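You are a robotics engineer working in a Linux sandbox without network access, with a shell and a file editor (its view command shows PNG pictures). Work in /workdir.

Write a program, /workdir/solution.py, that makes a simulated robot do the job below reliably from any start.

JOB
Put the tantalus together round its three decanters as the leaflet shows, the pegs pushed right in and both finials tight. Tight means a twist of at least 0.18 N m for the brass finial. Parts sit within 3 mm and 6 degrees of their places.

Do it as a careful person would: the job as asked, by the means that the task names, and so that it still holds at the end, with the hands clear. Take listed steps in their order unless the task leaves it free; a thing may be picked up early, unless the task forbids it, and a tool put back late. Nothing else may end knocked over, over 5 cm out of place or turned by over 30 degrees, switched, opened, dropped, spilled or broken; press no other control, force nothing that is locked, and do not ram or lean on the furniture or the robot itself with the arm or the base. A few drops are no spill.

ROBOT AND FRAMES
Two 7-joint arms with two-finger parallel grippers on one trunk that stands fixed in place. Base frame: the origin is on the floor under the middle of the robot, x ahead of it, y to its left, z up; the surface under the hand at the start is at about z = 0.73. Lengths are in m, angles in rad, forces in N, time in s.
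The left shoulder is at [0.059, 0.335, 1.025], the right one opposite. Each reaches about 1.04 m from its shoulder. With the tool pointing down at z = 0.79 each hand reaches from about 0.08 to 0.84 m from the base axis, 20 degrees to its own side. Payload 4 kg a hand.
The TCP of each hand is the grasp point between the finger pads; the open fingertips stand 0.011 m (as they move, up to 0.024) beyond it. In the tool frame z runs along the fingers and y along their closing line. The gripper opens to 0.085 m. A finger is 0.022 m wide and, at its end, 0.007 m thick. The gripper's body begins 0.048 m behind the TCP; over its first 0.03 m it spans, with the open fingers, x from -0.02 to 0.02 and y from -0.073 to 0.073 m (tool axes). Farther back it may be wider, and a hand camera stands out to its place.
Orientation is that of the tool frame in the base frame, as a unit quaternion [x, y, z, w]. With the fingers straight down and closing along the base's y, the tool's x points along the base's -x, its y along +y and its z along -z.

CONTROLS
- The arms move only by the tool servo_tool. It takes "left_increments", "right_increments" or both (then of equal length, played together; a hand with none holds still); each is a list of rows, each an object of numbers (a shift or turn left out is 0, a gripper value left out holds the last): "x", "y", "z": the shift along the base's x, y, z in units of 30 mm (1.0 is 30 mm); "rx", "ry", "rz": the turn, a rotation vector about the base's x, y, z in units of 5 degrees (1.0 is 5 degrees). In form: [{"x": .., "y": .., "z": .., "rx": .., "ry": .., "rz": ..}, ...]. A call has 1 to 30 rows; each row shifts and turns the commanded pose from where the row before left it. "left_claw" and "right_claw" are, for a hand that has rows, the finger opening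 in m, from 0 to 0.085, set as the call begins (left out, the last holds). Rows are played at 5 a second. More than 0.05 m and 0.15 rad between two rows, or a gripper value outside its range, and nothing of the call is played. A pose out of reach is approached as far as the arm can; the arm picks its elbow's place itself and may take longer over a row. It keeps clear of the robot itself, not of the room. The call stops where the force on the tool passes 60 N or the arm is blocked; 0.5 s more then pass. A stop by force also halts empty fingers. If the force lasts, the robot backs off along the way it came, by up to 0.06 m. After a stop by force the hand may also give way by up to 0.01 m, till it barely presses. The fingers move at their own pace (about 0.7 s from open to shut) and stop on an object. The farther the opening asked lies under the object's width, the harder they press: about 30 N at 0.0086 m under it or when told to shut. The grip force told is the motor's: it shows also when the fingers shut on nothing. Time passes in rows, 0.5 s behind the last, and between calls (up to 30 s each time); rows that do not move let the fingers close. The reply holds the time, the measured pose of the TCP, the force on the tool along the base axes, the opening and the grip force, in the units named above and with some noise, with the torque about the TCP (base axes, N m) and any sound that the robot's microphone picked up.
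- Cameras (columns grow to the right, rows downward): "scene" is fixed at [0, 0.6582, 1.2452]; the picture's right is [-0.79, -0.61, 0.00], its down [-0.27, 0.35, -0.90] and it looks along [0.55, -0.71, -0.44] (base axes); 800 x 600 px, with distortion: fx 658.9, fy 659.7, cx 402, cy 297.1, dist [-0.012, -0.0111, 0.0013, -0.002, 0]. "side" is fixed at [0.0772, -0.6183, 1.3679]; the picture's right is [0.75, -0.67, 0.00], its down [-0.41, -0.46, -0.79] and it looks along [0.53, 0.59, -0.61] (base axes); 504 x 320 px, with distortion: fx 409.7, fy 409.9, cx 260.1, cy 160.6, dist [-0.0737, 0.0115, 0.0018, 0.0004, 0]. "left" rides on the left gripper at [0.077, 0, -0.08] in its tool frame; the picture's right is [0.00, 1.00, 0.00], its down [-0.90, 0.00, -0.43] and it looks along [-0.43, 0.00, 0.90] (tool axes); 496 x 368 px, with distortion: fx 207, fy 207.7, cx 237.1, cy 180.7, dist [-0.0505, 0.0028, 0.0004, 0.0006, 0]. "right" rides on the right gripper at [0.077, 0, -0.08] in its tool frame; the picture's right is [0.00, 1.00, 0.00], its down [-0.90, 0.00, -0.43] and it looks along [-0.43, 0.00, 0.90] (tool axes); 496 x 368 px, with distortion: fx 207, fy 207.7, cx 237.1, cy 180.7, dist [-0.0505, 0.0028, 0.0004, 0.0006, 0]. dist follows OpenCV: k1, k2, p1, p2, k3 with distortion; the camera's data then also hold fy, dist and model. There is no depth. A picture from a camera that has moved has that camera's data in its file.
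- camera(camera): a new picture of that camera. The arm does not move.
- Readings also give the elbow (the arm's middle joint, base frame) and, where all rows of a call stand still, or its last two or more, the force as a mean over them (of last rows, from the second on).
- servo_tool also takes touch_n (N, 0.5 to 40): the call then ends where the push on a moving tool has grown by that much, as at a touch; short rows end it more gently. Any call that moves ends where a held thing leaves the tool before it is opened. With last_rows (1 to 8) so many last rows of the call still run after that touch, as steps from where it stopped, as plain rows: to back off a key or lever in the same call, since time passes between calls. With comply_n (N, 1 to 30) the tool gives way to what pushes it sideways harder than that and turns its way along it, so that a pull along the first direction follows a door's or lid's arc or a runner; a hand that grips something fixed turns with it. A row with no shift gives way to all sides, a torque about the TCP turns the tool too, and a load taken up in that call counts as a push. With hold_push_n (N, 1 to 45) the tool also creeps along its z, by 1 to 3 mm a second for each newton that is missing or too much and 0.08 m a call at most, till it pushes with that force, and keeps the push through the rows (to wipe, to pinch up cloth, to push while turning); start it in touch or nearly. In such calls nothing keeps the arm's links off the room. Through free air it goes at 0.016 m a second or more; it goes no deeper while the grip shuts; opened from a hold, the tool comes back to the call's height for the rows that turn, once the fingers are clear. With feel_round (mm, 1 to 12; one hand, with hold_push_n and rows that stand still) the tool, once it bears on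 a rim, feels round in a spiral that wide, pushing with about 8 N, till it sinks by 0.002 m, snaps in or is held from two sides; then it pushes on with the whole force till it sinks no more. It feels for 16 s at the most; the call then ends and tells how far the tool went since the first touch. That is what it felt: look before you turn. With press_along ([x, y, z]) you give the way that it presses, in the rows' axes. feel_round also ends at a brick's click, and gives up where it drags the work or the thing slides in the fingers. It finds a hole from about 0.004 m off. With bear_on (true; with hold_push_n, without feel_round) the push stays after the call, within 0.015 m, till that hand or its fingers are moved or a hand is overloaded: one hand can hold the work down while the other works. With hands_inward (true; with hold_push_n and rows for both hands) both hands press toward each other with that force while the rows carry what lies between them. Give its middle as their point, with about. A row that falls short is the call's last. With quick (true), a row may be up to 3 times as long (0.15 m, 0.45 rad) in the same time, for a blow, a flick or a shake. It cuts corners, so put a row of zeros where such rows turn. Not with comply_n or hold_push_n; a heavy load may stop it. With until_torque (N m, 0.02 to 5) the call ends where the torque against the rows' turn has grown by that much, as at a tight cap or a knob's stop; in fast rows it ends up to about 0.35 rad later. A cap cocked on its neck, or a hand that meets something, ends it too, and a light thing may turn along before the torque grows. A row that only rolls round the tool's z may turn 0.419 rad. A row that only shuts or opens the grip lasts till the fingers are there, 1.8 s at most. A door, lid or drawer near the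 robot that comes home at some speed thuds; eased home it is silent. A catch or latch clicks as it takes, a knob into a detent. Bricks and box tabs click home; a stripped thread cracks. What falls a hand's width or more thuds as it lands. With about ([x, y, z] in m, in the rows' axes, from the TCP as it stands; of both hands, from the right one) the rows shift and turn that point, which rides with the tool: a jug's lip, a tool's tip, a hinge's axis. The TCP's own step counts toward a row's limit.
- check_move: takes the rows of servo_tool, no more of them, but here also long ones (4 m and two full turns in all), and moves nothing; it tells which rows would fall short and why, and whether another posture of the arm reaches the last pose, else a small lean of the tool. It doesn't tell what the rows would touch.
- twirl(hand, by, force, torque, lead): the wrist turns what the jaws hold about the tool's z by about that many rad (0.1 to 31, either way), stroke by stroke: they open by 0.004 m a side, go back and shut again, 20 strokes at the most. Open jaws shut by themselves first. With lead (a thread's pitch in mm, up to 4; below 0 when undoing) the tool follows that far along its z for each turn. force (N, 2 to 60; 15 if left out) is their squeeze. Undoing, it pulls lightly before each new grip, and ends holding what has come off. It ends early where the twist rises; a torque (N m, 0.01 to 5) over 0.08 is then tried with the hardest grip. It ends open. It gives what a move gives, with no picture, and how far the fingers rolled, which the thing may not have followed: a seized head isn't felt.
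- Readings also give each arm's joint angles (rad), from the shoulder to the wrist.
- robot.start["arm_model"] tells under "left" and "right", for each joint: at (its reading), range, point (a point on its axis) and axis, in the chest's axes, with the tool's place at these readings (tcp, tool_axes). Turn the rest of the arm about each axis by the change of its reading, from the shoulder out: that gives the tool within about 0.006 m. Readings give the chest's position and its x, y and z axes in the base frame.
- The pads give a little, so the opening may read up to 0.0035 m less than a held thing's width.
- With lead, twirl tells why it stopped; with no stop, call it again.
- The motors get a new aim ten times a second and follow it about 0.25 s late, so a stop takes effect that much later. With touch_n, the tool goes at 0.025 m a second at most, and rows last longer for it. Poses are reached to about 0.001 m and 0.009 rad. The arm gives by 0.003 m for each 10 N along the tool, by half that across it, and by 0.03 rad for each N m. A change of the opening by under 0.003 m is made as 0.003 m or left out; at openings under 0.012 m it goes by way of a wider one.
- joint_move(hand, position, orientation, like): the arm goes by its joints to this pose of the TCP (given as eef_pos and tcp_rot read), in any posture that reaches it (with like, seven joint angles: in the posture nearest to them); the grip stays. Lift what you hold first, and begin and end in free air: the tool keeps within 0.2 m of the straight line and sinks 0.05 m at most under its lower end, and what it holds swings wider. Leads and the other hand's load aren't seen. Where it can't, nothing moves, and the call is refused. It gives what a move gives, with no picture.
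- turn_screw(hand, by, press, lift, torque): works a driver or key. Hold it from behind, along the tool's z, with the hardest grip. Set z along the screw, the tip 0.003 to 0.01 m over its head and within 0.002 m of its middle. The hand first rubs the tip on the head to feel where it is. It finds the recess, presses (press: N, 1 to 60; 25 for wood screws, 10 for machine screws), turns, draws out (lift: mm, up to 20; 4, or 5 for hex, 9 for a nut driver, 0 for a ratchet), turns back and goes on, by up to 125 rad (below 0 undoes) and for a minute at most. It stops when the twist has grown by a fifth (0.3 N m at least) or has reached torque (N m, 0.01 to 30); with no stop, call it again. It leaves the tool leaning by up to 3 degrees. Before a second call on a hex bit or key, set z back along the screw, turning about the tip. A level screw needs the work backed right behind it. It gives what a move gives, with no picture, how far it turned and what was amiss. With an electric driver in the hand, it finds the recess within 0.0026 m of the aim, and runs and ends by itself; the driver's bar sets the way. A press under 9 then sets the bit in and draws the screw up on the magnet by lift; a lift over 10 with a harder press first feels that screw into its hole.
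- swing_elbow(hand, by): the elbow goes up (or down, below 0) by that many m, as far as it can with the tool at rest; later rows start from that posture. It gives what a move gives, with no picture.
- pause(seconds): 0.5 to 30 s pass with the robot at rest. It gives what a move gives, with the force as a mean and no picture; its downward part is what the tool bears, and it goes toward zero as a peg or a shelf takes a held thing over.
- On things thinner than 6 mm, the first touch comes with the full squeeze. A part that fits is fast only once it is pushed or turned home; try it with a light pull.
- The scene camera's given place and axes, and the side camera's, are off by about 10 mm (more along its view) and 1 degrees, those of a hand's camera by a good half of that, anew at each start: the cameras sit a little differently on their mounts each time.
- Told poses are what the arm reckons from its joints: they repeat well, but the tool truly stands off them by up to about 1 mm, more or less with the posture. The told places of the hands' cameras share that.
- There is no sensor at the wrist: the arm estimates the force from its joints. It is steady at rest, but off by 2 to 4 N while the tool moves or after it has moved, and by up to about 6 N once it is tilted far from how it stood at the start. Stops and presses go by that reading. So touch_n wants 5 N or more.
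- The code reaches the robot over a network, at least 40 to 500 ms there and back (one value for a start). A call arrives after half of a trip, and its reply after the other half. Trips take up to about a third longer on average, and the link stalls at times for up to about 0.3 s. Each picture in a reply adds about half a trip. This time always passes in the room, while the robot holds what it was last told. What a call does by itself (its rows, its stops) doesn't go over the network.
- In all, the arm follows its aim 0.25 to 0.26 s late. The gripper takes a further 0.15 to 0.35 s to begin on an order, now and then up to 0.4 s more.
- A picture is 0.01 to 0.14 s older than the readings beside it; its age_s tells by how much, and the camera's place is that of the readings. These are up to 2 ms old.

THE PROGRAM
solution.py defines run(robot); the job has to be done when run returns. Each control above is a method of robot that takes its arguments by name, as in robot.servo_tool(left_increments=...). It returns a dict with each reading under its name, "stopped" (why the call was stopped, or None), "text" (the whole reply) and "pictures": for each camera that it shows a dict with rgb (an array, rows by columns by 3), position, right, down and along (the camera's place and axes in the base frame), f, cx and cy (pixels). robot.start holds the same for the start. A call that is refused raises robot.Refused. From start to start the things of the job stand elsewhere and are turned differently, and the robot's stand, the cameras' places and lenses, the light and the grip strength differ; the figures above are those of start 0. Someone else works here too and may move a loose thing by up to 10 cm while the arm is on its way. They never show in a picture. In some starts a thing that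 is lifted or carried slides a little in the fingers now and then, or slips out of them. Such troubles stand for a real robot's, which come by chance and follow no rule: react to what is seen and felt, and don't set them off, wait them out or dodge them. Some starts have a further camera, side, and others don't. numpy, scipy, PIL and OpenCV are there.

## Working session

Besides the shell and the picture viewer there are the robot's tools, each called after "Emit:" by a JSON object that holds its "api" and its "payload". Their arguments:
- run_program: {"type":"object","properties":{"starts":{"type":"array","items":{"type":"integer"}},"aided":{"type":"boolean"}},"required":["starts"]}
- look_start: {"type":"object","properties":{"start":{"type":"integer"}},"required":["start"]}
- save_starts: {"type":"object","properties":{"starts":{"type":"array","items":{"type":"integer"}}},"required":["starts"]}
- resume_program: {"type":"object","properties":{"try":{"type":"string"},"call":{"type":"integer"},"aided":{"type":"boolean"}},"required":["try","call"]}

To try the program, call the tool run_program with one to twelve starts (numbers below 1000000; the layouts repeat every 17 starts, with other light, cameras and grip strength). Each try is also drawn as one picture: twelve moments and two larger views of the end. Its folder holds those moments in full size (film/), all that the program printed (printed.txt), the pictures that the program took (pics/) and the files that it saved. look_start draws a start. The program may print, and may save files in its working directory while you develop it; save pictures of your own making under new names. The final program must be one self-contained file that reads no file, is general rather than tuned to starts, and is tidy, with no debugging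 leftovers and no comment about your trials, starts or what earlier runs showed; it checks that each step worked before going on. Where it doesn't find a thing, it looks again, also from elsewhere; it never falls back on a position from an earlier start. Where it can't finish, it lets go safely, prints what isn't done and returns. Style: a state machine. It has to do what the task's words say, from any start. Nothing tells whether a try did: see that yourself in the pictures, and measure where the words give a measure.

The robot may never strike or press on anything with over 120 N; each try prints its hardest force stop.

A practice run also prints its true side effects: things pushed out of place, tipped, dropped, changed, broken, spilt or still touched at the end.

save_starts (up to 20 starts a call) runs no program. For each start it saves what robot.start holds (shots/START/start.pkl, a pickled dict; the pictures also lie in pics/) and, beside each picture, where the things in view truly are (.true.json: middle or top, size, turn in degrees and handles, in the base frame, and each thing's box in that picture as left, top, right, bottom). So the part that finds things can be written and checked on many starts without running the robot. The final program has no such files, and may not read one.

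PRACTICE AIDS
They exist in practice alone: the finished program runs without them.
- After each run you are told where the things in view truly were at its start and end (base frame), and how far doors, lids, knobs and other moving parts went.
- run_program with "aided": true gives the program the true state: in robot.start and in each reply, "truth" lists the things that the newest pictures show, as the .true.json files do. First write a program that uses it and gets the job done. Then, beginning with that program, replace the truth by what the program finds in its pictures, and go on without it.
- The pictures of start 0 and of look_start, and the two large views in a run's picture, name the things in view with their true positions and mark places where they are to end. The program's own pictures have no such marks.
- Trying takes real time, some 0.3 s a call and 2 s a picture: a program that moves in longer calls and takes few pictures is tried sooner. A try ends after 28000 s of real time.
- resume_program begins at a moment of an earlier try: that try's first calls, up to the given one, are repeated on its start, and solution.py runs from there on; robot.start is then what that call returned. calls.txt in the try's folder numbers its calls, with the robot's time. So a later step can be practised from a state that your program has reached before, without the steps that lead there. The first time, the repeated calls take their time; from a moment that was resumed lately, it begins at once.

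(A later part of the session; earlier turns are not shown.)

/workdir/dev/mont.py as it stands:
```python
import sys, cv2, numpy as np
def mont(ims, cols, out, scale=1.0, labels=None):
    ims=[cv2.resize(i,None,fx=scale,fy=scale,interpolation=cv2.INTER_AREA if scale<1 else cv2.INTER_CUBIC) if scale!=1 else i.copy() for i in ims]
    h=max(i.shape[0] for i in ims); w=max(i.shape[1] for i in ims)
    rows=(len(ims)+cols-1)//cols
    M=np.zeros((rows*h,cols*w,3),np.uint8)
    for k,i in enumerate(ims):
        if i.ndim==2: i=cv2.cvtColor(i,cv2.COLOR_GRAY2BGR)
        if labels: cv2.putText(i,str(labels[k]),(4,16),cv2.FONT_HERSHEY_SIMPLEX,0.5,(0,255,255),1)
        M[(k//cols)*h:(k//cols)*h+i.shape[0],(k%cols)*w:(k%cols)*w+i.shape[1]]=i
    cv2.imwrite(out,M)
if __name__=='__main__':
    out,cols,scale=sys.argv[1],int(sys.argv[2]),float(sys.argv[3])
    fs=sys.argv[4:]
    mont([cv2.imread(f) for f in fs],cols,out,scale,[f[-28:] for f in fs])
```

View /workdir/view/a.png

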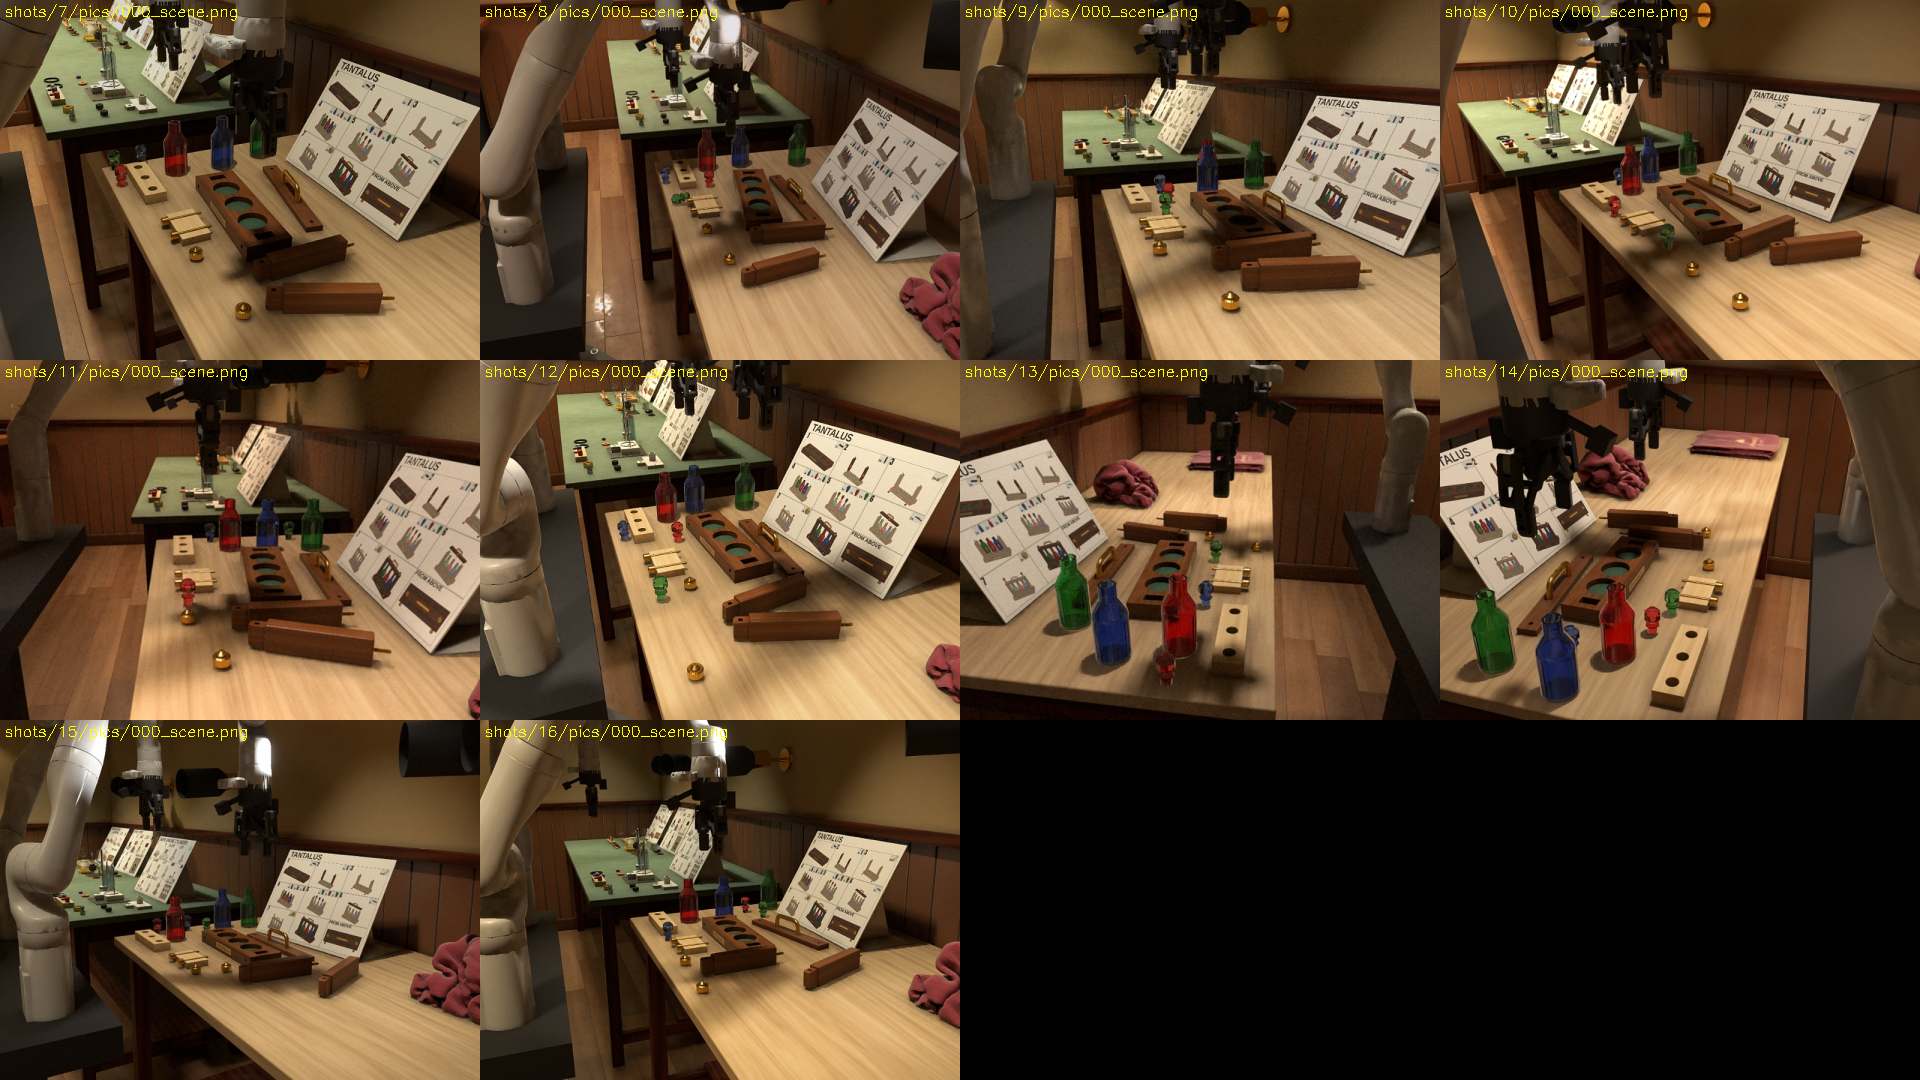

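```bash
cd /workdir; python3 - <<'EOF'
import cv2,numpy as np,sys
sys.path.insert(0,'dev')
from mont import mont
im=cv2.imread('shots/12/pics/000_scene.png')
cv2.imwrite('view/a.png',cv2.resize(im[90:400,470:800],None,fx=4,fy=4,interpolation=cv2.INTER_CUBIC))
import json
for s in [7,8,11,12,14]:
    for c in ['scene','left','right','side']:
        for t in json.load(open(f'shots/{s}/pics/000_{c}.true.json'))['things']:
            if 'leaf' in t['name']: print(s,c,t)
for c in ['scene']:
    for t in json.load(open(f'shots/8/pics/000_{c}.true.json'))['things']: print(t)
EOF
python3 dev/mont.py view/b.png 4 1 shots/{0,1,2,3,4,5}/pics/000_{left,right}.png
```

```text
7 scene {'name': 'tantalus leaflet', 'centre': [0.897, -0.063, 0.863], 'size': [0.42, 0.193, 0.265], 'yaw': -89.0, 'tilt': 0, 'foot_top_z': [0.73, 0.995], 'box': [476, 97, 802, 404]}
7 left {'name': 'tantalus leaflet', 'centre': [0.897, -0.063, 0.863], 'size': [0.42, 0.193, 0.265], 'yaw': -89.0, 'tilt': 0, 'foot_top_z': [0.73, 0.995], 'box': [-33, 248, 172, 391]}
7 right {'name': 'tantalus leaflet', 'centre': [0.897, -0.063, 0.863], 'size': [0.42, 0.193, 0.265], 'yaw': -89.0, 'tilt': 0, 'foot_top_z': [0.73, 0.995], 'box': [208, 261, 429, 392]}
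7 side {'name': 'tantalus leaflet', 'centre': [0.897, -0.063, 0.863], 'size': [0.42, 0.193, 0.265], 'yaw': -89.0, 'tilt': 0, 'foot_top_z': [0.73, 0.995], 'box': [68, 7, 212, 169]}
8 scene {'name': 'tantalus leaflet', 'centre': [0.923, -0.197, 0.863], 'size': [0.42, 0.193, 0.265], 'yaw': -93.0, 'tilt': 0, 'foot_top_z': [0.73, 0.995], 'box': [552, 162, 799, 439]}
8 left {'name': 'tantalus leaflet', 'centre': [0.923, -0.197, 0.863], 'size': [0.42, 0.193, 0.265], 'yaw': -93.0, 'tilt': 0, 'foot_top_z': [0.73, 0.995], 'box': [28, 265, 198, 392]}
8 right {'name': 'tantalus leaflet', 'centre': [0.923, -0.197, 0.863], 'size': [0.42, 0.193, 0.265], 'yaw': -93.0, 'tilt': 0, 'foot_top_z': [0.73, 0.995], 'box': [127, 259, 334, 374]}
8 side {'name': 'tantalus leaflet', 'centre': [0.923, -0.197, 0.863], 'size': [0.42, 0.193, 0.265], 'yaw': -93.0, 'tilt': 0, 'foot_top_z': [0.73, 0.995], 'box': [48, 53, 187, 208]}
11 scene {'name': 'tantalus leaflet', 'centre': [0.922, -0.188, 0.863], 'size': [0.42, 0.193, 0.265], 'yaw': -90.0, 'tilt': 0, 'foot_top_z': [0.73, 0.995], 'box': [561, 154, 807, 494]}
11 left {'name': 'tantalus leaflet', 'centre': [0.922, -0.188, 0.863], 'size': [0.42, 0.193, 0.265], 'yaw': -90.0, 'tilt': 0, 'foot_top_z': [0.73, 0.995], 'box': [-33, 250, 156, 391]}
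11 right {'name': 'tantalus leaflet', 'centre': [0.922, -0.188, 0.863], 'size': [0.42, 0.193, 0.265], 'yaw': -90.0, 'tilt': 0, 'foot_top_z': [0.73, 0.995], 'box': [129, 267, 346, 390]}
11 side {'name': 'tantalus leaflet', 'centre': [0.922, -0.188, 0.863], 'size': [0.42, 0.193, 0.265], 'yaw': -90.0, 'tilt': 0, 'foot_top_z': [0.73, 0.995], 'box': [58, 91, 187, 250]}
12 scene {'name': 'tantalus leaflet', 'centre': [0.769, -0.169, 0.863], 'size': [0.42, 0.193, 0.265], 'yaw': -80.0, 'tilt': 0, 'foot_top_z': [0.73, 0.995], 'box': [470, 100, 804, 402]}
12 left {'name': 'tantalus leaflet', 'centre': [0.769, -0.169, 0.863], 'size': [0.42, 0.193, 0.265], 'yaw': -80.0, 'tilt': 0, 'foot_top_z': [0.73, 0.995], 'box': [-20, 209, 224, 393]}
12 right {'name': 'tantalus leaflet', 'centre': [0.769, -0.169, 0.863], 'size': [0.42, 0.193, 0.265], 'yaw': -80.0, 'tilt': 0, 'foot_top_z': [0.73, 0.995], 'box': [179, 192, 405, 362]}
12 side {'name': 'tantalus leaflet', 'centre': [0.769, -0.169, 0.863], 'size': [0.42, 0.193, 0.265], 'yaw': -80.0, 'tilt': 0, 'foot_top_z': [0.73, 0.995], 'box': [169, 75, 282, 182]}
14 scene {'name': 'tantalus leaflet', 'centre': [0.848, -0.044, 0.863], 'size': [0.42, 0.193, 0.265], 'yaw': -93.0, 'tilt': 0, 'foot_top_z': [0.73, 0.995], 'box': [-6, 126, 261, 403]}
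14 left {'name': 'tantalus leaflet', 'centre': [0.848, -0.044, 0.863], 'size': [0.42, 0.193, 0.265], 'yaw': -93.0, 'tilt': 0, 'foot_top_z': [0.73, 0.995], 'box': [-34, 224, 170, 391]}
14 right {'name': 'tantalus leaflet', 'centre': [0.848, -0.044, 0.863], 'size': [0.42, 0.193, 0.265], 'yaw': -93.0, 'tilt': 0, 'foot_top_z': [0.73, 0.995], 'box': [132, 229, 408, 390]}
14 side {'name': 'tantalus leaflet', 'centre': [0.848, -0.044, 0.863], 'size': [0.42, 0.193, 0.265], 'yaw': -93.0, 'tilt': 0, 'foot_top_z': [0.73, 0.995], 'box': [298, 51, 459, 240]}
{'name': 'tantalus plinth', 'centre': [0.633, -0.053, 0.747], 'size': [0.304, 0.095, 0.034], 'yaw': -98.0, 'tilt': 0, 'foot_top_z': [0.73, 0.764], 'box': [421, 282, 505, 386]}
{'name': 'green decanter', 'centre': [0.848, 0.17, 0.797], 'size': [0.058, 0.058, 0.135], 'yaw': 15.0, 'tilt': 0, 'foot_top_z': [0.73, 0.865], 'box': [512, 207, 545, 278]}
{'name': 'green stopper', 'centre': [0.426, -0.015, 0.751], 'size': [0.03, 0.03, 0.052], 'yaw': -157.0, 'tilt': 115, 'foot_top_z': [0.722, 0.779], 'box': [319, 320, 350, 341]}
{'name': 'red decanter', 'centre': [0.548, 0.199, 0.797], 'size': [0.058, 0.058, 0.135], 'yaw': 9.0, 'tilt': 0, 'foot_top_z': [0.73, 0.865], 'box': [363, 214, 394, 287]}
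{'name': 'red stopper', 'centre': [0.528, 0.075, 0.756], 'size': [0.03, 0.03, 0.052], 'yaw': -139.0, 'tilt': 0, 'foot_top_z': [0.73, 0.782], 'box': [373, 283, 390, 313]}
{'name': 'blue decanter', 'centre': [0.661, 0.205, 0.797], 'size': [0.058, 0.058, 0.135], 'yaw': -169.0, 'tilt': 0, 'foot_top_z': [0.73, 0.865], 'box': [419, 209, 449, 281]}
{'name': 'blue stopper', 'centre': [0.402, 0.128, 0.756], 'size': [0.03, 0.03, 0.052], 'yaw': -55.0, 'tilt': 0, 'foot_top_z': [0.73, 0.782], 'box': [300, 277, 317, 307]}
{'name': 'locking bar', 'centre': [0.745, -0.07, 0.759], 'size': [0.292, 0.038, 0.058], 'yaw': -87.0, 'tilt': 0, 'foot_top_z': [0.73, 0.788], 'box': [482, 291, 573, 368]}
{'name': 'end post', 'centre': [0.665, -0.261, 0.753], 'size': [0.026, 0.046, 0.211], 'yaw': 85.0, 'tilt': 90, 'foot_top_z': [0.73, 0.776], 'box': [450, 365, 590, 408]}
{'name': 'brass peg', 'centre': [0.485, -0.032, 0.746], 'size': [0.015, 0.015, 0.088], 'yaw': 91.0, 'tilt': 90, 'foot_top_z': [0.739, 0.754], 'box': [345, 327, 396, 340]}
{'name': 'end post', 'centre': [0.598, -0.39, 0.753], 'size': [0.026, 0.046, 0.211], 'yaw': 99.0, 'tilt': 90, 'foot_top_z': [0.73, 0.776], 'box': [435, 412, 577, 477]}
{'name': 'brass peg', 'centre': [0.485, -0.088, 0.746], 'size': [0.015, 0.015, 0.088], 'yaw': 90.0, 'tilt': 90, 'foot_top_z': [0.739, 0.754], 'box': [350, 344, 404, 356]}
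{'name': 'brass finial', 'centre': [0.466, -0.178, 0.743], 'size': [0.026, 0.026, 0.026], 'yaw': 79.0, 'tilt': 0, 'foot_top_z': [0.73, 0.756], 'box': [369, 372, 386, 390]}
{'name': 'brass finial', 'centre': [0.49, -0.319, 0.743], 'size': [0.026, 0.026, 0.026], 'yaw': -171.0, 'tilt': 0, 'foot_top_z': [0.73, 0.756], 'box': [407, 422, 426, 442]}
{'name': 'tantalus leaflet', 'centre': [0.923, -0.197, 0.863], 'size': [0.42, 0.193, 0.265], 'yaw': -93.0, 'tilt': 0, 'foot_top_z': [0.73, 0.995], 'box': [552, 162, 799, 439]}
```

View /workdir/view/a.png

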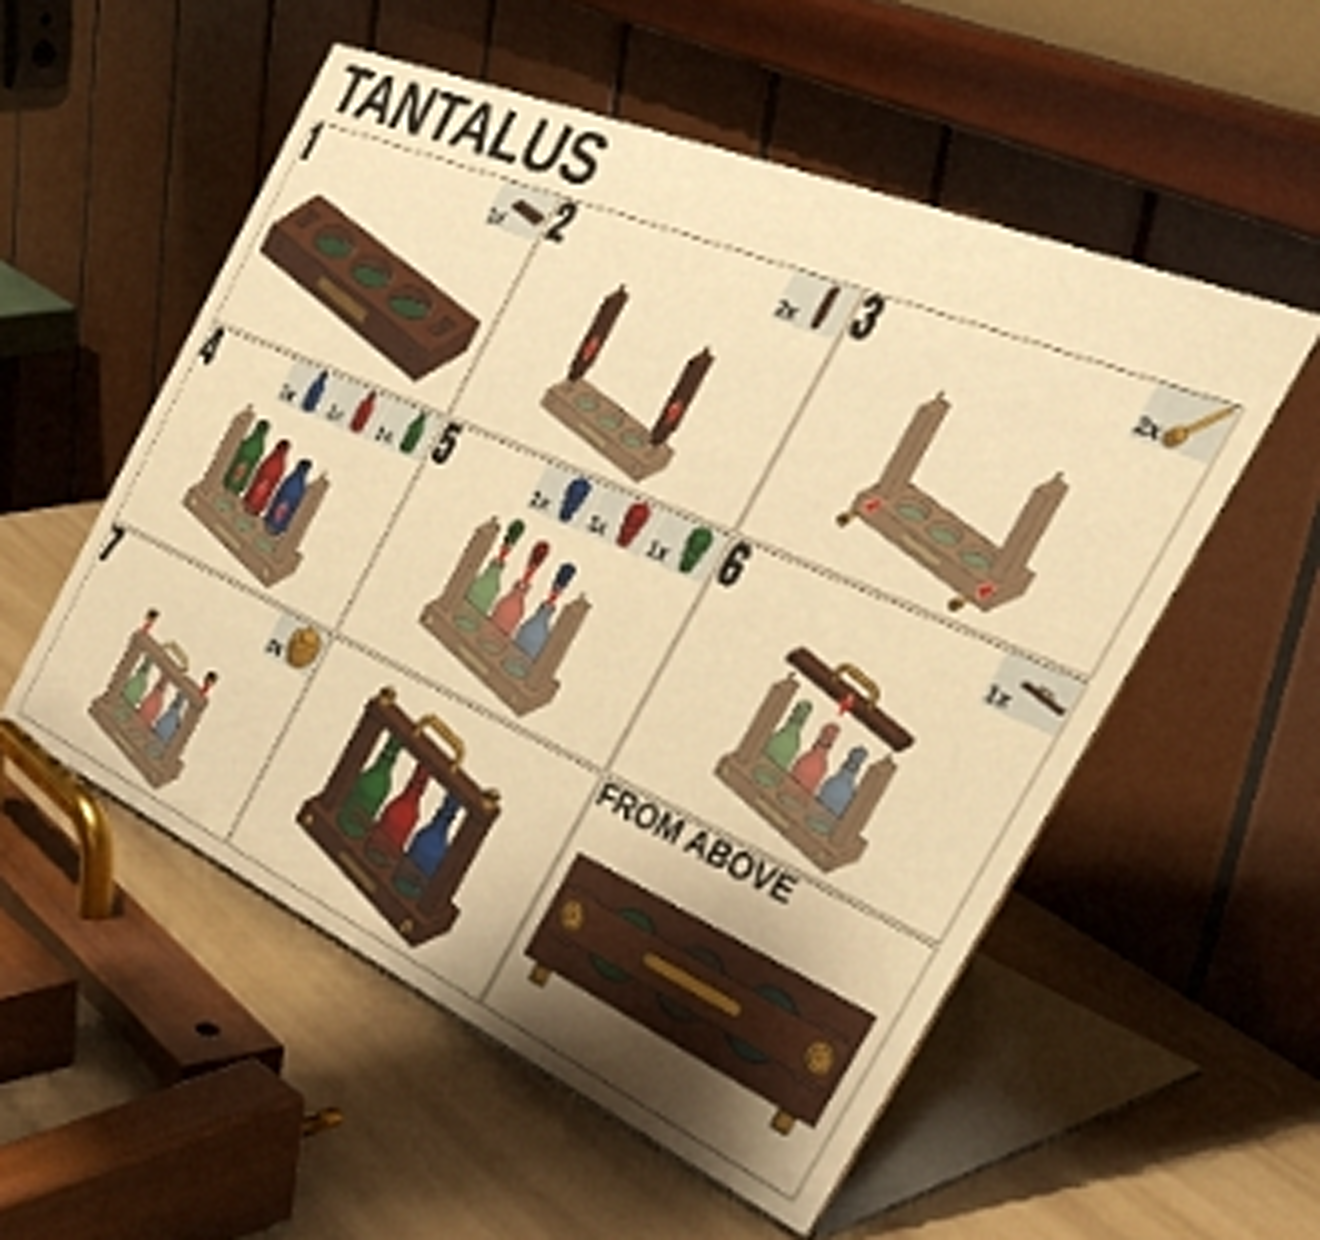

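View /workdir/view/b.png

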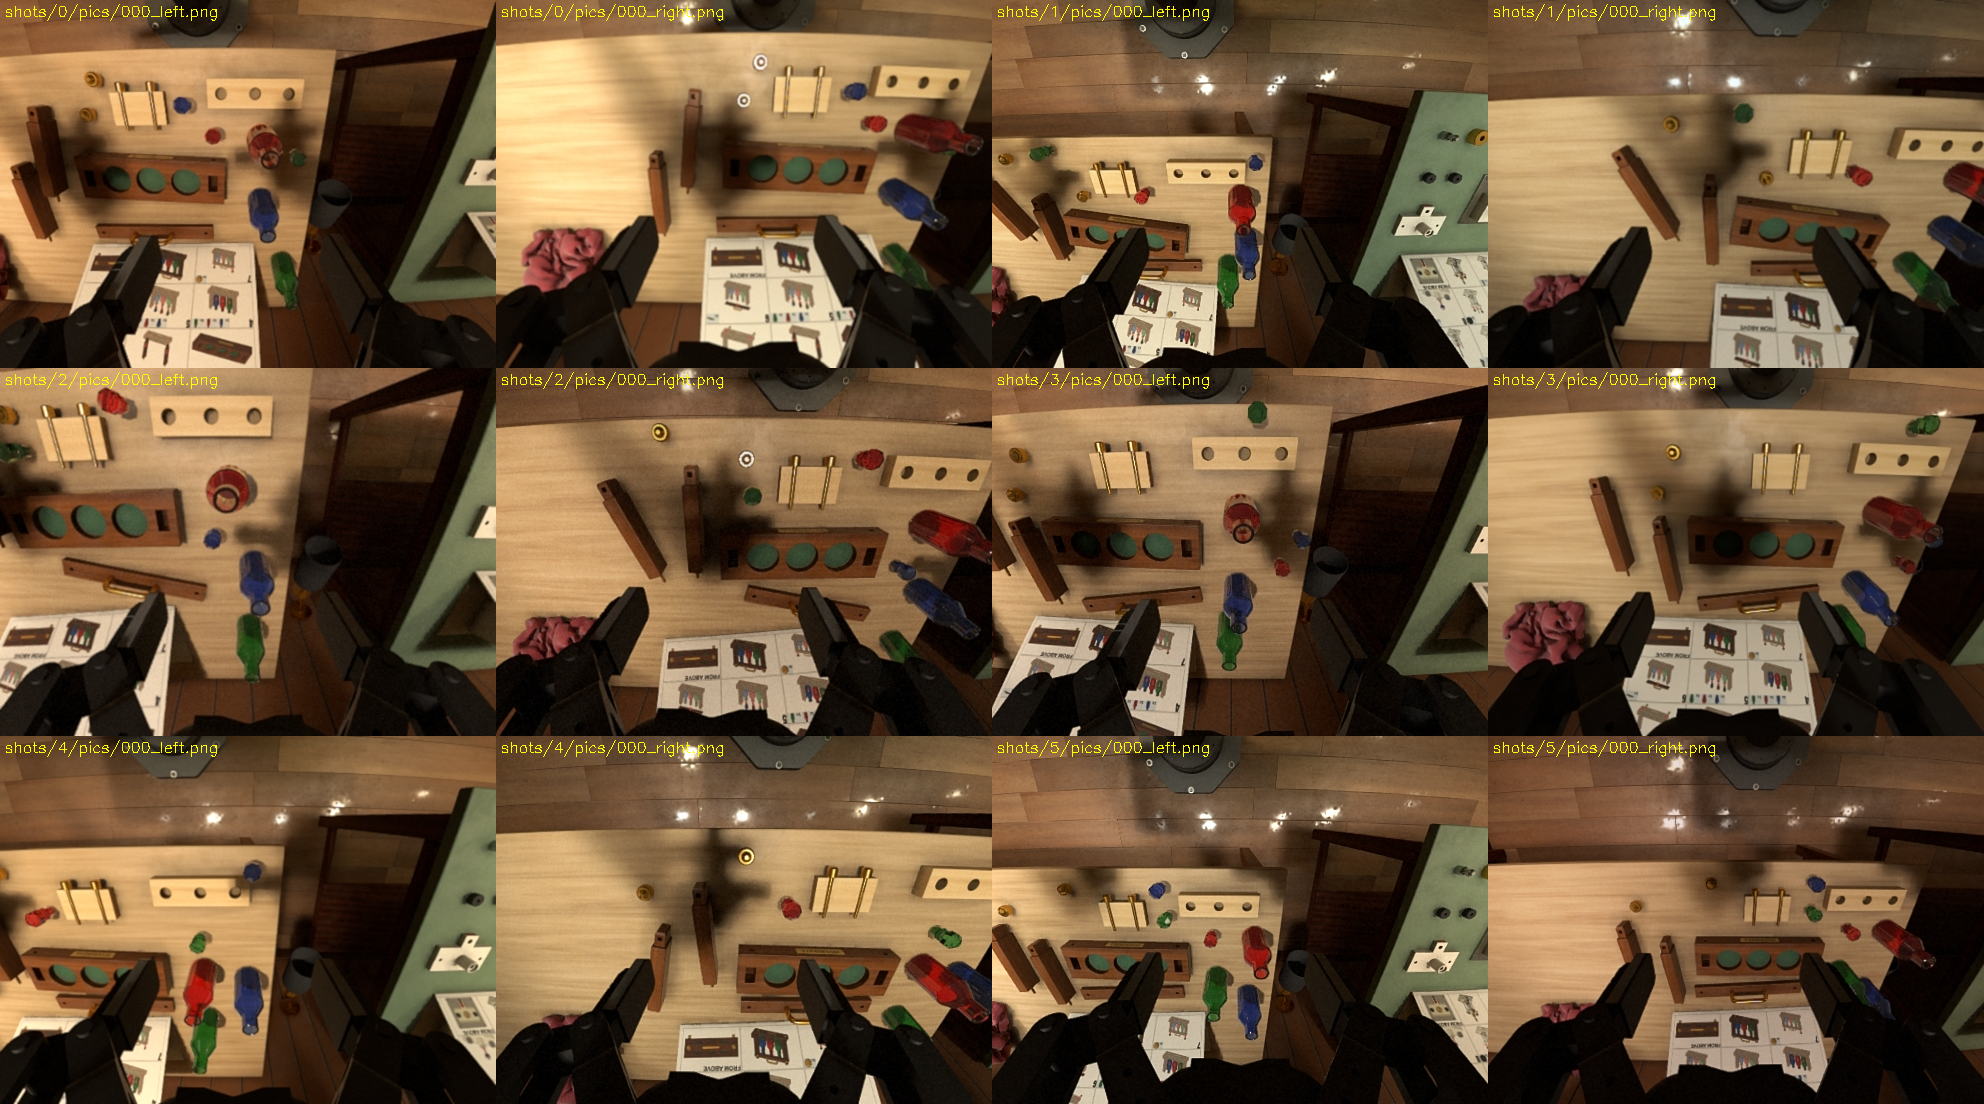

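```bash
cd /workdir; python3 - <<'EOF'
import cv2,numpy as np,sys
sys.path.insert(0,'dev')
from mont import mont
ims=[]
for s in range(17):
    im=cv2.imread(f'shots/{s}/pics/000_scene.png')
    hsv=cv2.cvtColor(im,cv2.COLOR_BGR2HSV)
    m=((hsv[...,1]<85)&(hsv[...,2]>150)).astype(np.uint8)
    m=cv2.morphologyEx(m,cv2.MORPH_CLOSE,np.ones((5,5)))
    m=cv2.morphologyEx(m,cv2.MORPH_OPEN,np.ones((5,5)))
    n,l,st,c=cv2.connectedComponentsWithStats(m)
    k=1+np.argmax(st[1:,4]); x,y,w,h=st[k,:4]
    cr=im[y:y+h+30,x:x+w]
    f=380/max(cr.shape[:2])
    ims.append(cv2.resize(cr,None,fx=f,fy=f,interpolation=cv2.INTER_CUBIC))
mont(ims,5,'view/a.png',1,list(range(17)))
EOF
```

```text
(no output)
```

View /workdir/view/a.png

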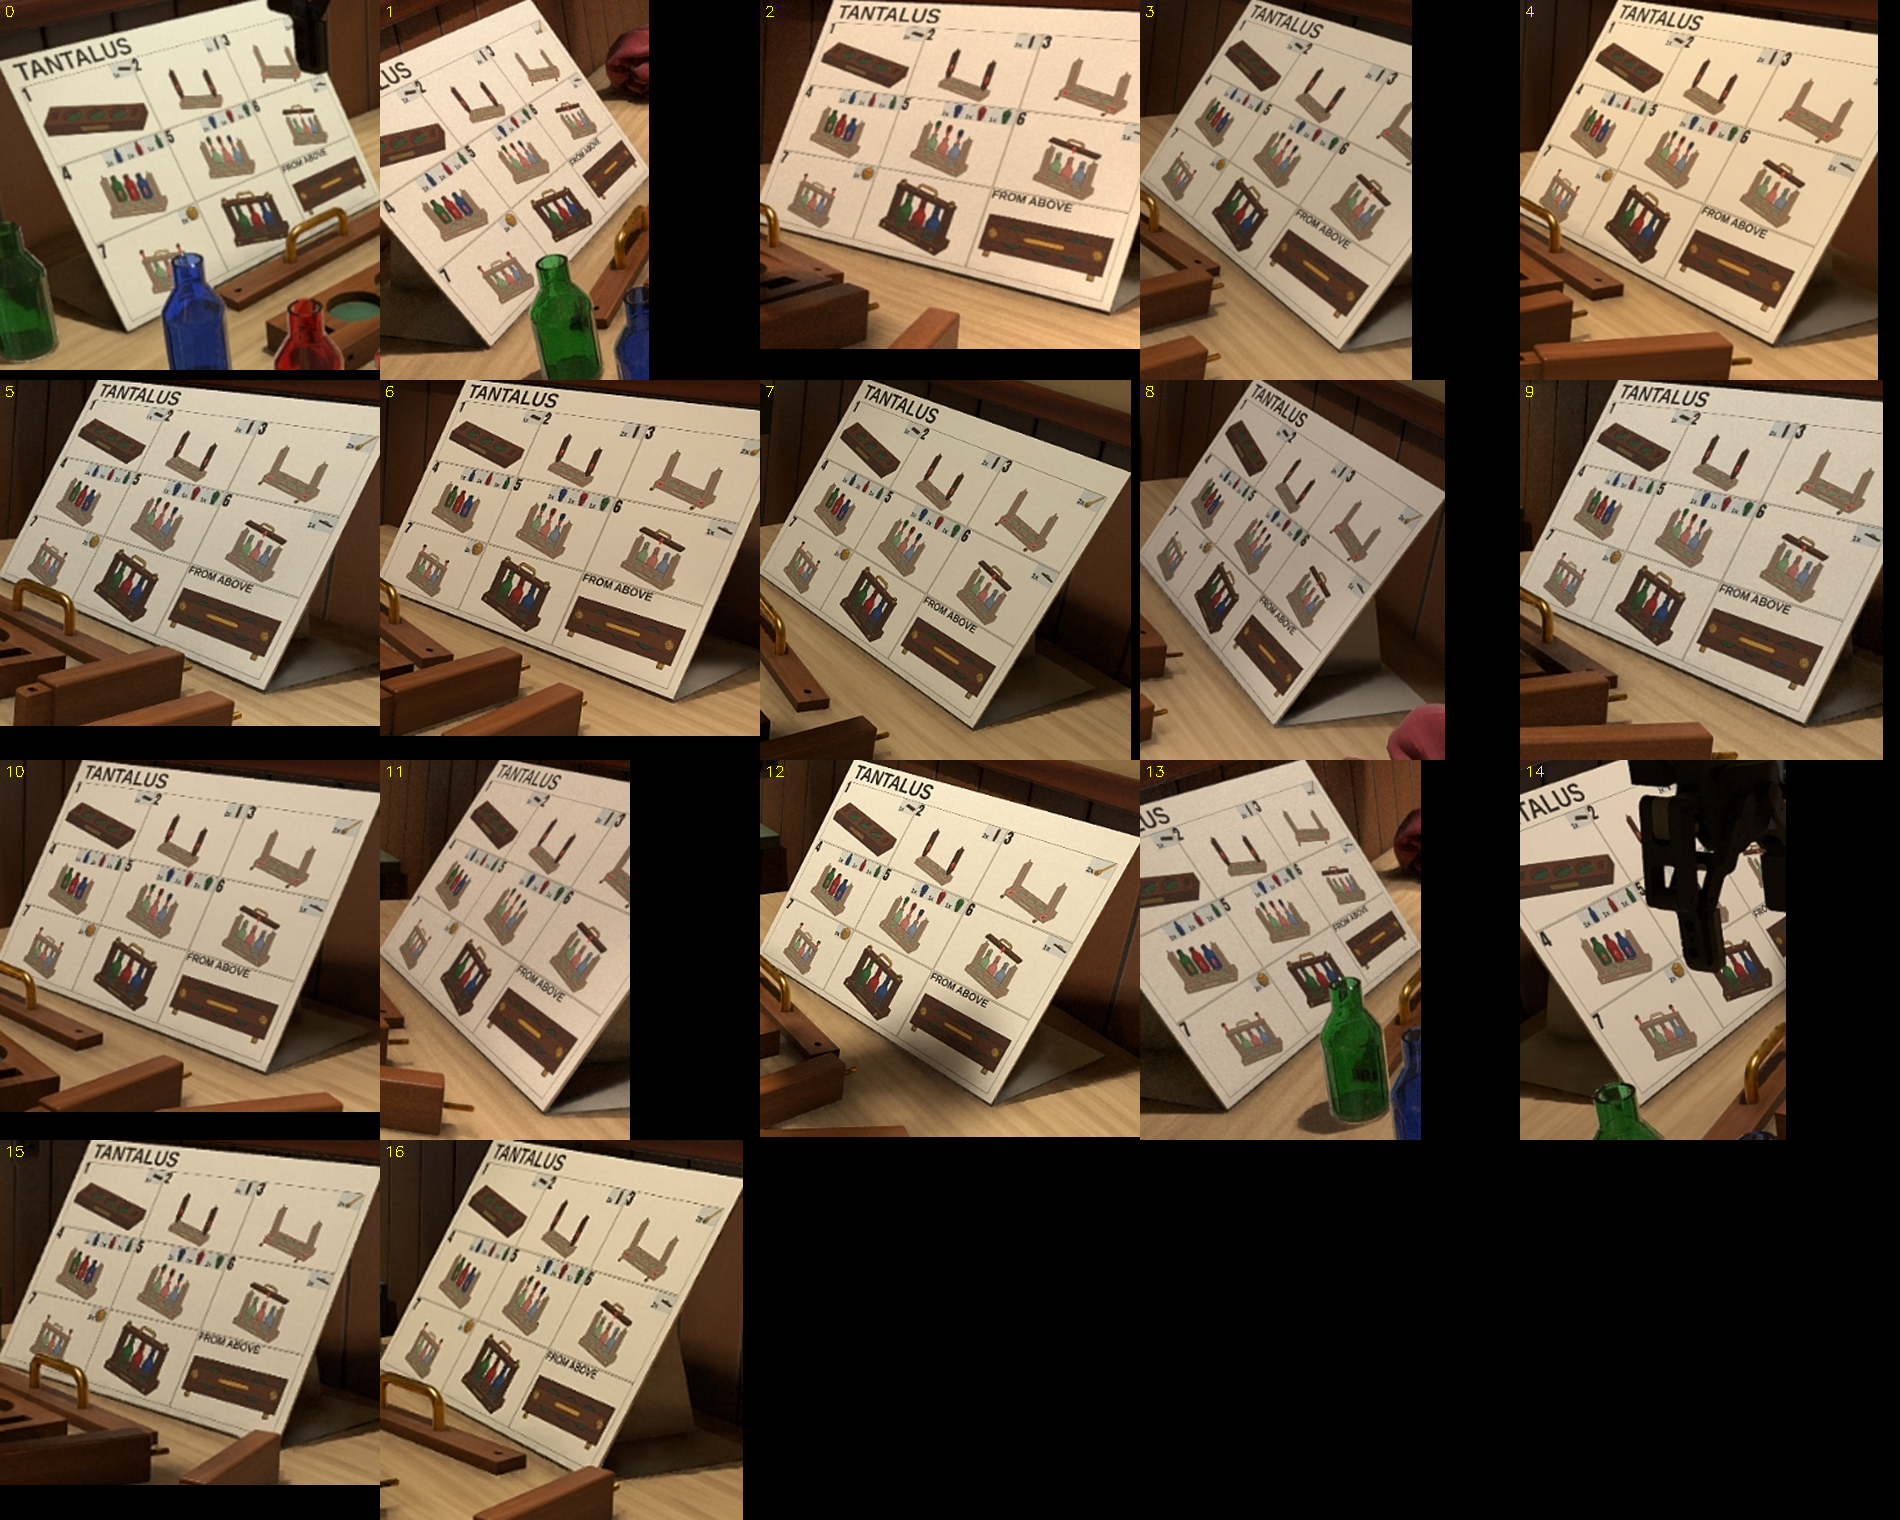

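```bash
cd /workdir
cat > dev/base.py <<'EOF'
import numpy as np, pickle, os, sys, time
from scipy.spatial.transform import Rotation as Rot
def rot(v): return Rot.from_rotvec(v).as_matrix()
DOWN=np.diag([-1.,1,-1])
def Rz(a): return rot([0,0,a])
def Ry(a): return rot([0,a,0])
def Rx(a): return rot([a,0,0])
D=np.pi/180
class B:
    def __init__(s,robot):
        s.r=robot; s.last=robot.start; s.shots=[]
    def pose(s,h):
        return np.array(s.last[h+'_eef_pos']),Rot.from_quat(s.last[h+'_tcp_rot']).as_matrix()
    def rows(s,h,p,R,step=0.045,astep=0.14):
        p0,R0=s.pose(h)
        dp=np.array(p)-p0; dr=Rot.from_matrix(R@R0.T).as_rotvec()
        n=int(max(1,np.ceil(np.linalg.norm(dp)/step),np.ceil(np.linalg.norm(dr)/astep)))
        a=dp/n/0.03; b=dr/n/(5*D)
        return [dict(x=a[0],y=a[1],z=a[2],rx=b[0],ry=b[1],rz=b[2]) for _ in range(n)]
    def move(s,h,p,R=None,claw=None,step=0.045,astep=0.14,still=0,**kw):
        if R is None: R=s.pose(h)[1]
        rows=s.rows(h,p,R,step,astep)+[dict(x=0.0)]*still
        while rows:
            a={h+'_increments':[{k:float(v) for k,v in r.items()} for r in rows[:30]]}
            if claw is not None: a[h+'_claw']=claw
            s.last=s.r.servo_tool(**a,**kw); rows=rows[30:]
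            if s.last['stopped']: print('STOP',s.last['stopped']); break
        q,Q=s.pose(h)
        print(h,'t',s.last['time'],'err mm',np.round((q-p)*1e3,1),'deg',np.round(Rot.from_matrix(Q@R.T).as_rotvec()/D,2),'F',s.last[h+'_force'],'w',s.last[h+'_width'],'q',s.last[h+'_joint angles'])
        return s.last
    def shot(s,c,tag=''):
        r=s.r.camera(camera=c)
        p=dict(r['pictures'][c]); p['cam']=c; p['tag']=tag
        for k in r:
            if k not in('pictures','text'): p['r_'+k]=r[k]
        s.shots.append(p)
        return r
    def save(s,name='shots.pkl'):
        pickle.dump(s.shots,open(name,'wb'))
def tool_for_cam(pos,look,upish):
    """tool pose so that the hand camera is at pos, looks at look; upish: rough direction of the tool's +x"""
    a=np.array(look,float)-pos; a/=np.linalg.norm(a)
    r=np.cross(a,upish); r/=np.linalg.norm(r)
    d=np.cross(a,r)
    C=np.c_[r,d,a]
    Ct=np.c_[[0,1,0],[-0.9028,0,-0.43],[-0.43,0,0.9028]]
    R=Rot.from_matrix(C@Ct.T).as_matrix()
    return np.array(pos)-R@np.array([0.077,0,-0.08]),R
EOF
cat > dev/x1.py <<'EOF'
def run(robot):
    b=B(robot)
    print(os.getcwd(), os.listdir('.'), os.cpu_count())
    print([m for m in dir(robot) if not m.startswith('_')])
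    print(robot.start.keys())
    t=time.time()
    r=b.move('left',[0.40,0.30,1.05],DOWN)
    print(time.time()-t, r.keys(), r['pictures'].keys()); print(r['text'])
    t=time.time()
    r=b.shot('left'); print(time.time()-t, r.keys()); print(r['text'])
    print(r.get('truth'))
    r=robot.check_move(right_increments=[dict(x=20.0),dict(z=-3.0)]); print(r)
    r=robot.check_move(right_increments=[dict(x=2.0),dict(z=-3.0)]); print(r)
    for p in ([0.52,-0.004,0.88],[0.52,-0.12,0.82],[0.52,0.10,0.84],[0.47,-0.217,0.82],[0.42,-0.217,0.80],[0.57,-0.217,0.82],[0.38,-0.10,0.79],[0.39,-0.01,0.80],[0.66,-0.03,0.86],[0.66,-0.15,0.82]):
        b.move('right',[p[0],p[1],0.9],DOWN)
        b.move('right',p,DOWN,still=2); b.shot('right')
    b.move('right',[0.45,-0.25,1.0],DOWN)
    for p in ([0.47,0.22,0.92],[0.44,0.129,0.82],[0.38,0.078,0.82]):
        b.move('left',[p[0],p[1],0.95],DOWN)
        b.move('left',p,DOWN,still=2); b.shot('left')
        b.move('left',[p[0],p[1],0.95],DOWN)
    b.save()
EOF
cat dev/base.py dev/x1.py > solution.py
```

```text
(no output)
```

Emit:
{"api": "run_program", "payload": {"starts": [0], "aided": true}}

```text
start 0: the program ran to its end; ended at 49 s after 47 calls; force stops 0; side effects: none; picture: runs/002_start0/film.png
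truly, at the start (base frame, m): tantalus plinth middle [0.528, -0.004, 0.747], turned -93.0 degrees; green decanter middle [0.776, 0.291, 0.797], turned 141.0 degrees; green stopper middle [0.478, 0.292, 0.756], turned -23.0 degrees; red decanter middle [0.447, 0.221, 0.797], turned 5.0 degrees; red stopper middle [0.435, 0.129, 0.756], turned 125.0 degrees; blue decanter middle [0.587, 0.226, 0.797], turned 90.0 degrees; blue stopper middle [0.38, 0.078, 0.756], turned 15.0 degrees; locking bar middle [0.679, -0.031, 0.759], turned -90.0 degrees; end post middle [0.481, -0.217, 0.753], turned 81.0 degrees; brass peg middle [0.385, 0.018, 0.746], turned 90.0 degrees; end post middle [0.597, -0.295, 0.753], turned 86.0 degrees; brass peg middle [0.385, -0.038, 0.746], turned 90.0 degrees; brass finial middle [0.336, -0.087, 0.743], turned -168.0 degrees; brass finial middle [0.397, -0.115, 0.743], turned -85.0 degrees
truly, at the end (base frame, m): tantalus plinth middle [0.528, -0.004, 0.747], turned -93.0 degrees; green decanter middle [0.776, 0.291, 0.797], turned 141.0 degrees; green stopper middle [0.478, 0.292, 0.756], turned -23.0 degrees; red decanter middle [0.447, 0.221, 0.797], turned 5.0 degrees; red stopper middle [0.435, 0.129, 0.756], turned 125.0 degrees; blue decanter middle [0.587, 0.226, 0.797], turned 90.0 degrees; blue stopper middle [0.38, 0.078, 0.756], turned 15.0 degrees; locking bar middle [0.679, -0.031, 0.759], turned -90.0 degrees; end post middle [0.409, -0.212, 0.753], turned 81.0 degrees; brass peg middle [0.385, 0.018, 0.746], turned 90.0 degrees; end post middle [0.597, -0.295, 0.753], turned 86.0 degrees; brass peg middle [0.385, -0.038, 0.746], turned 90.0 degrees; brass finial middle [0.336, -0.087, 0.743], turned -168.0 degrees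; brass finial middle [0.397, -0.115, 0.743], turned -85.0 degrees
err mm [-0.3  0.6  0.8] deg [ 0.   -0.23 -0.34] F [0.8, -0.5, -1.3] w 0.0852 q [0.126, 0.476, -0.691, 1.887, 0.38, 0.911, 2.135]
right t 23.9 err mm [ 0.  -0.4 -0.1] deg [0.   0.23 0.  ] F [-0.3, 0.2, -0.6] w 0.0852 q [0.248, 0.679, -0.532, 2.004, 0.581, 0.614, 1.972]
right t 25.6 err mm [0.  0.3 0.4] deg [ 0.11  0.   -0.11] F [-1.1, -1.3, 0.7] w 0.0852 q [0.356, 0.599, -0.637, 1.669, 0.407, 1.009, 2.011]
right t 27.1 err mm [ 0.6 -0.7 -0.9] deg [ 0.11  0.   -0.11] F [1.0, 1.2, 0.8] w 0.0852 q [0.417, 0.754, -0.541, 1.777, 0.534, 0.761, 1.906]
right t 29.3 err mm [-0.2  0.7  0.3] deg [-0.11  0.    0.11] F [0.5, 0.8, -0.7] w 0.0852 q [0.314, 1.077, -0.572, 0.644, 0.501, 1.506, 2.498]
right t 30.5 err mm [ 0.1 -0.7  0.3] deg [-0.23 -0.34  0.  ] F [0.8, -0.7, -0.6] w 0.0852 q [0.297, 1.1, -0.564, 0.733, 0.51, 1.401, 2.471]
right t 32.5 err mm [ 0.3  1.7 -1.6] deg [0.   0.23 0.34] F [-0.2, 0.1, 0.5] w 0.0852 q [0.066, 0.956, -0.597, 0.942, 0.487, 1.365, 2.597]
right t 34.7 err mm [ 0.1 -2.1  1.8] deg [ 0.    0.23 -0.23] F [0.4, 1.6, -0.2] w 0.0852 q [0.052, 1.03, -0.569, 1.047, 0.518, 1.196, 2.559]
right t 36.9 err mm [-0.6  0.  -0.5] deg [ 0.   -0.23 -0.23] F [0.6, 1.3, -0.5] w 0.0852 q [-0.379, 0.356, -0.785, 1.695, 0.269, 1.199, 2.665]
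left t 38.3 err mm [-0.2 -0.9 -0.7] deg [ 0.11  0.23 -0.11] F [-1.6, 2.1, -0.1] w 0.0852 q [-0.148, 0.442, -0.585, 1.707, 0.271, 1.08, 2.621]
left t 39.5 err mm [0.4 1.  0.4] deg [0. 0. 0.] F [0.8, 1.1, 0.4] w 0.0852 q [-0.141, 0.478, -0.569, 1.759, 0.3, 0.993, 2.599]
left t 40.4 err mm [ 0.3 -0.2  0.4] deg [ 0.   -0.11  0.  ] F [0.3, 0.1, -0.4] w 0.0852 q [-0.157, 0.438, -0.59, 1.709, 0.272, 1.075, 2.621]
left t 41.6 err mm [-1.6 -0.1 -0.4] deg [0.23 0.   0.  ] F [-0.3, 1.4, -0.6] w 0.0852 q [0.065, 0.454, -0.609, 1.695, 0.29, 1.087, 2.379]
left t 43.1 err mm [ 1.1  0.2 -0.4] deg [-0.34  0.    0.  ] F [0.4, 1.5, 1.7] w 0.0852 q [0.15, 0.651, -0.485, 1.866, 0.433, 0.728, 2.262]
left t 44.5 err mm [-0.5 -0.4  0.7] deg [ 0.   -0.23  0.11] F [-0.4, 1.6, -0.1] w 0.0852 q [0.058, 0.452, -0.616, 1.695, 0.291, 1.084, 2.377]
left t 45.6 err mm [-0.4 -0.1  0. ] deg [ 0.11 -0.11  0.  ] F [0.8, 0.3, 0.3] w 0.0852 q [0.201, 0.41, -0.644, 1.765, 0.283, 1.058, 2.197]
left t 47.2 err mm [0.3 1.  0. ] deg [-0.11  0.    0.  ] F [0.4, 0.6, 0.8] w 0.0852 q [0.309, 0.618, -0.504, 1.943, 0.452, 0.691, 2.051]
left t 48.5 err mm [-0.1 -0.4 -0.2] deg [-0.23 -0.11  0.11] F [1.0, 0.1, -0.2] w 0.0852 q [0.19, 0.414, -0.654, 1.766, 0.283, 1.054, 2.196]
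```

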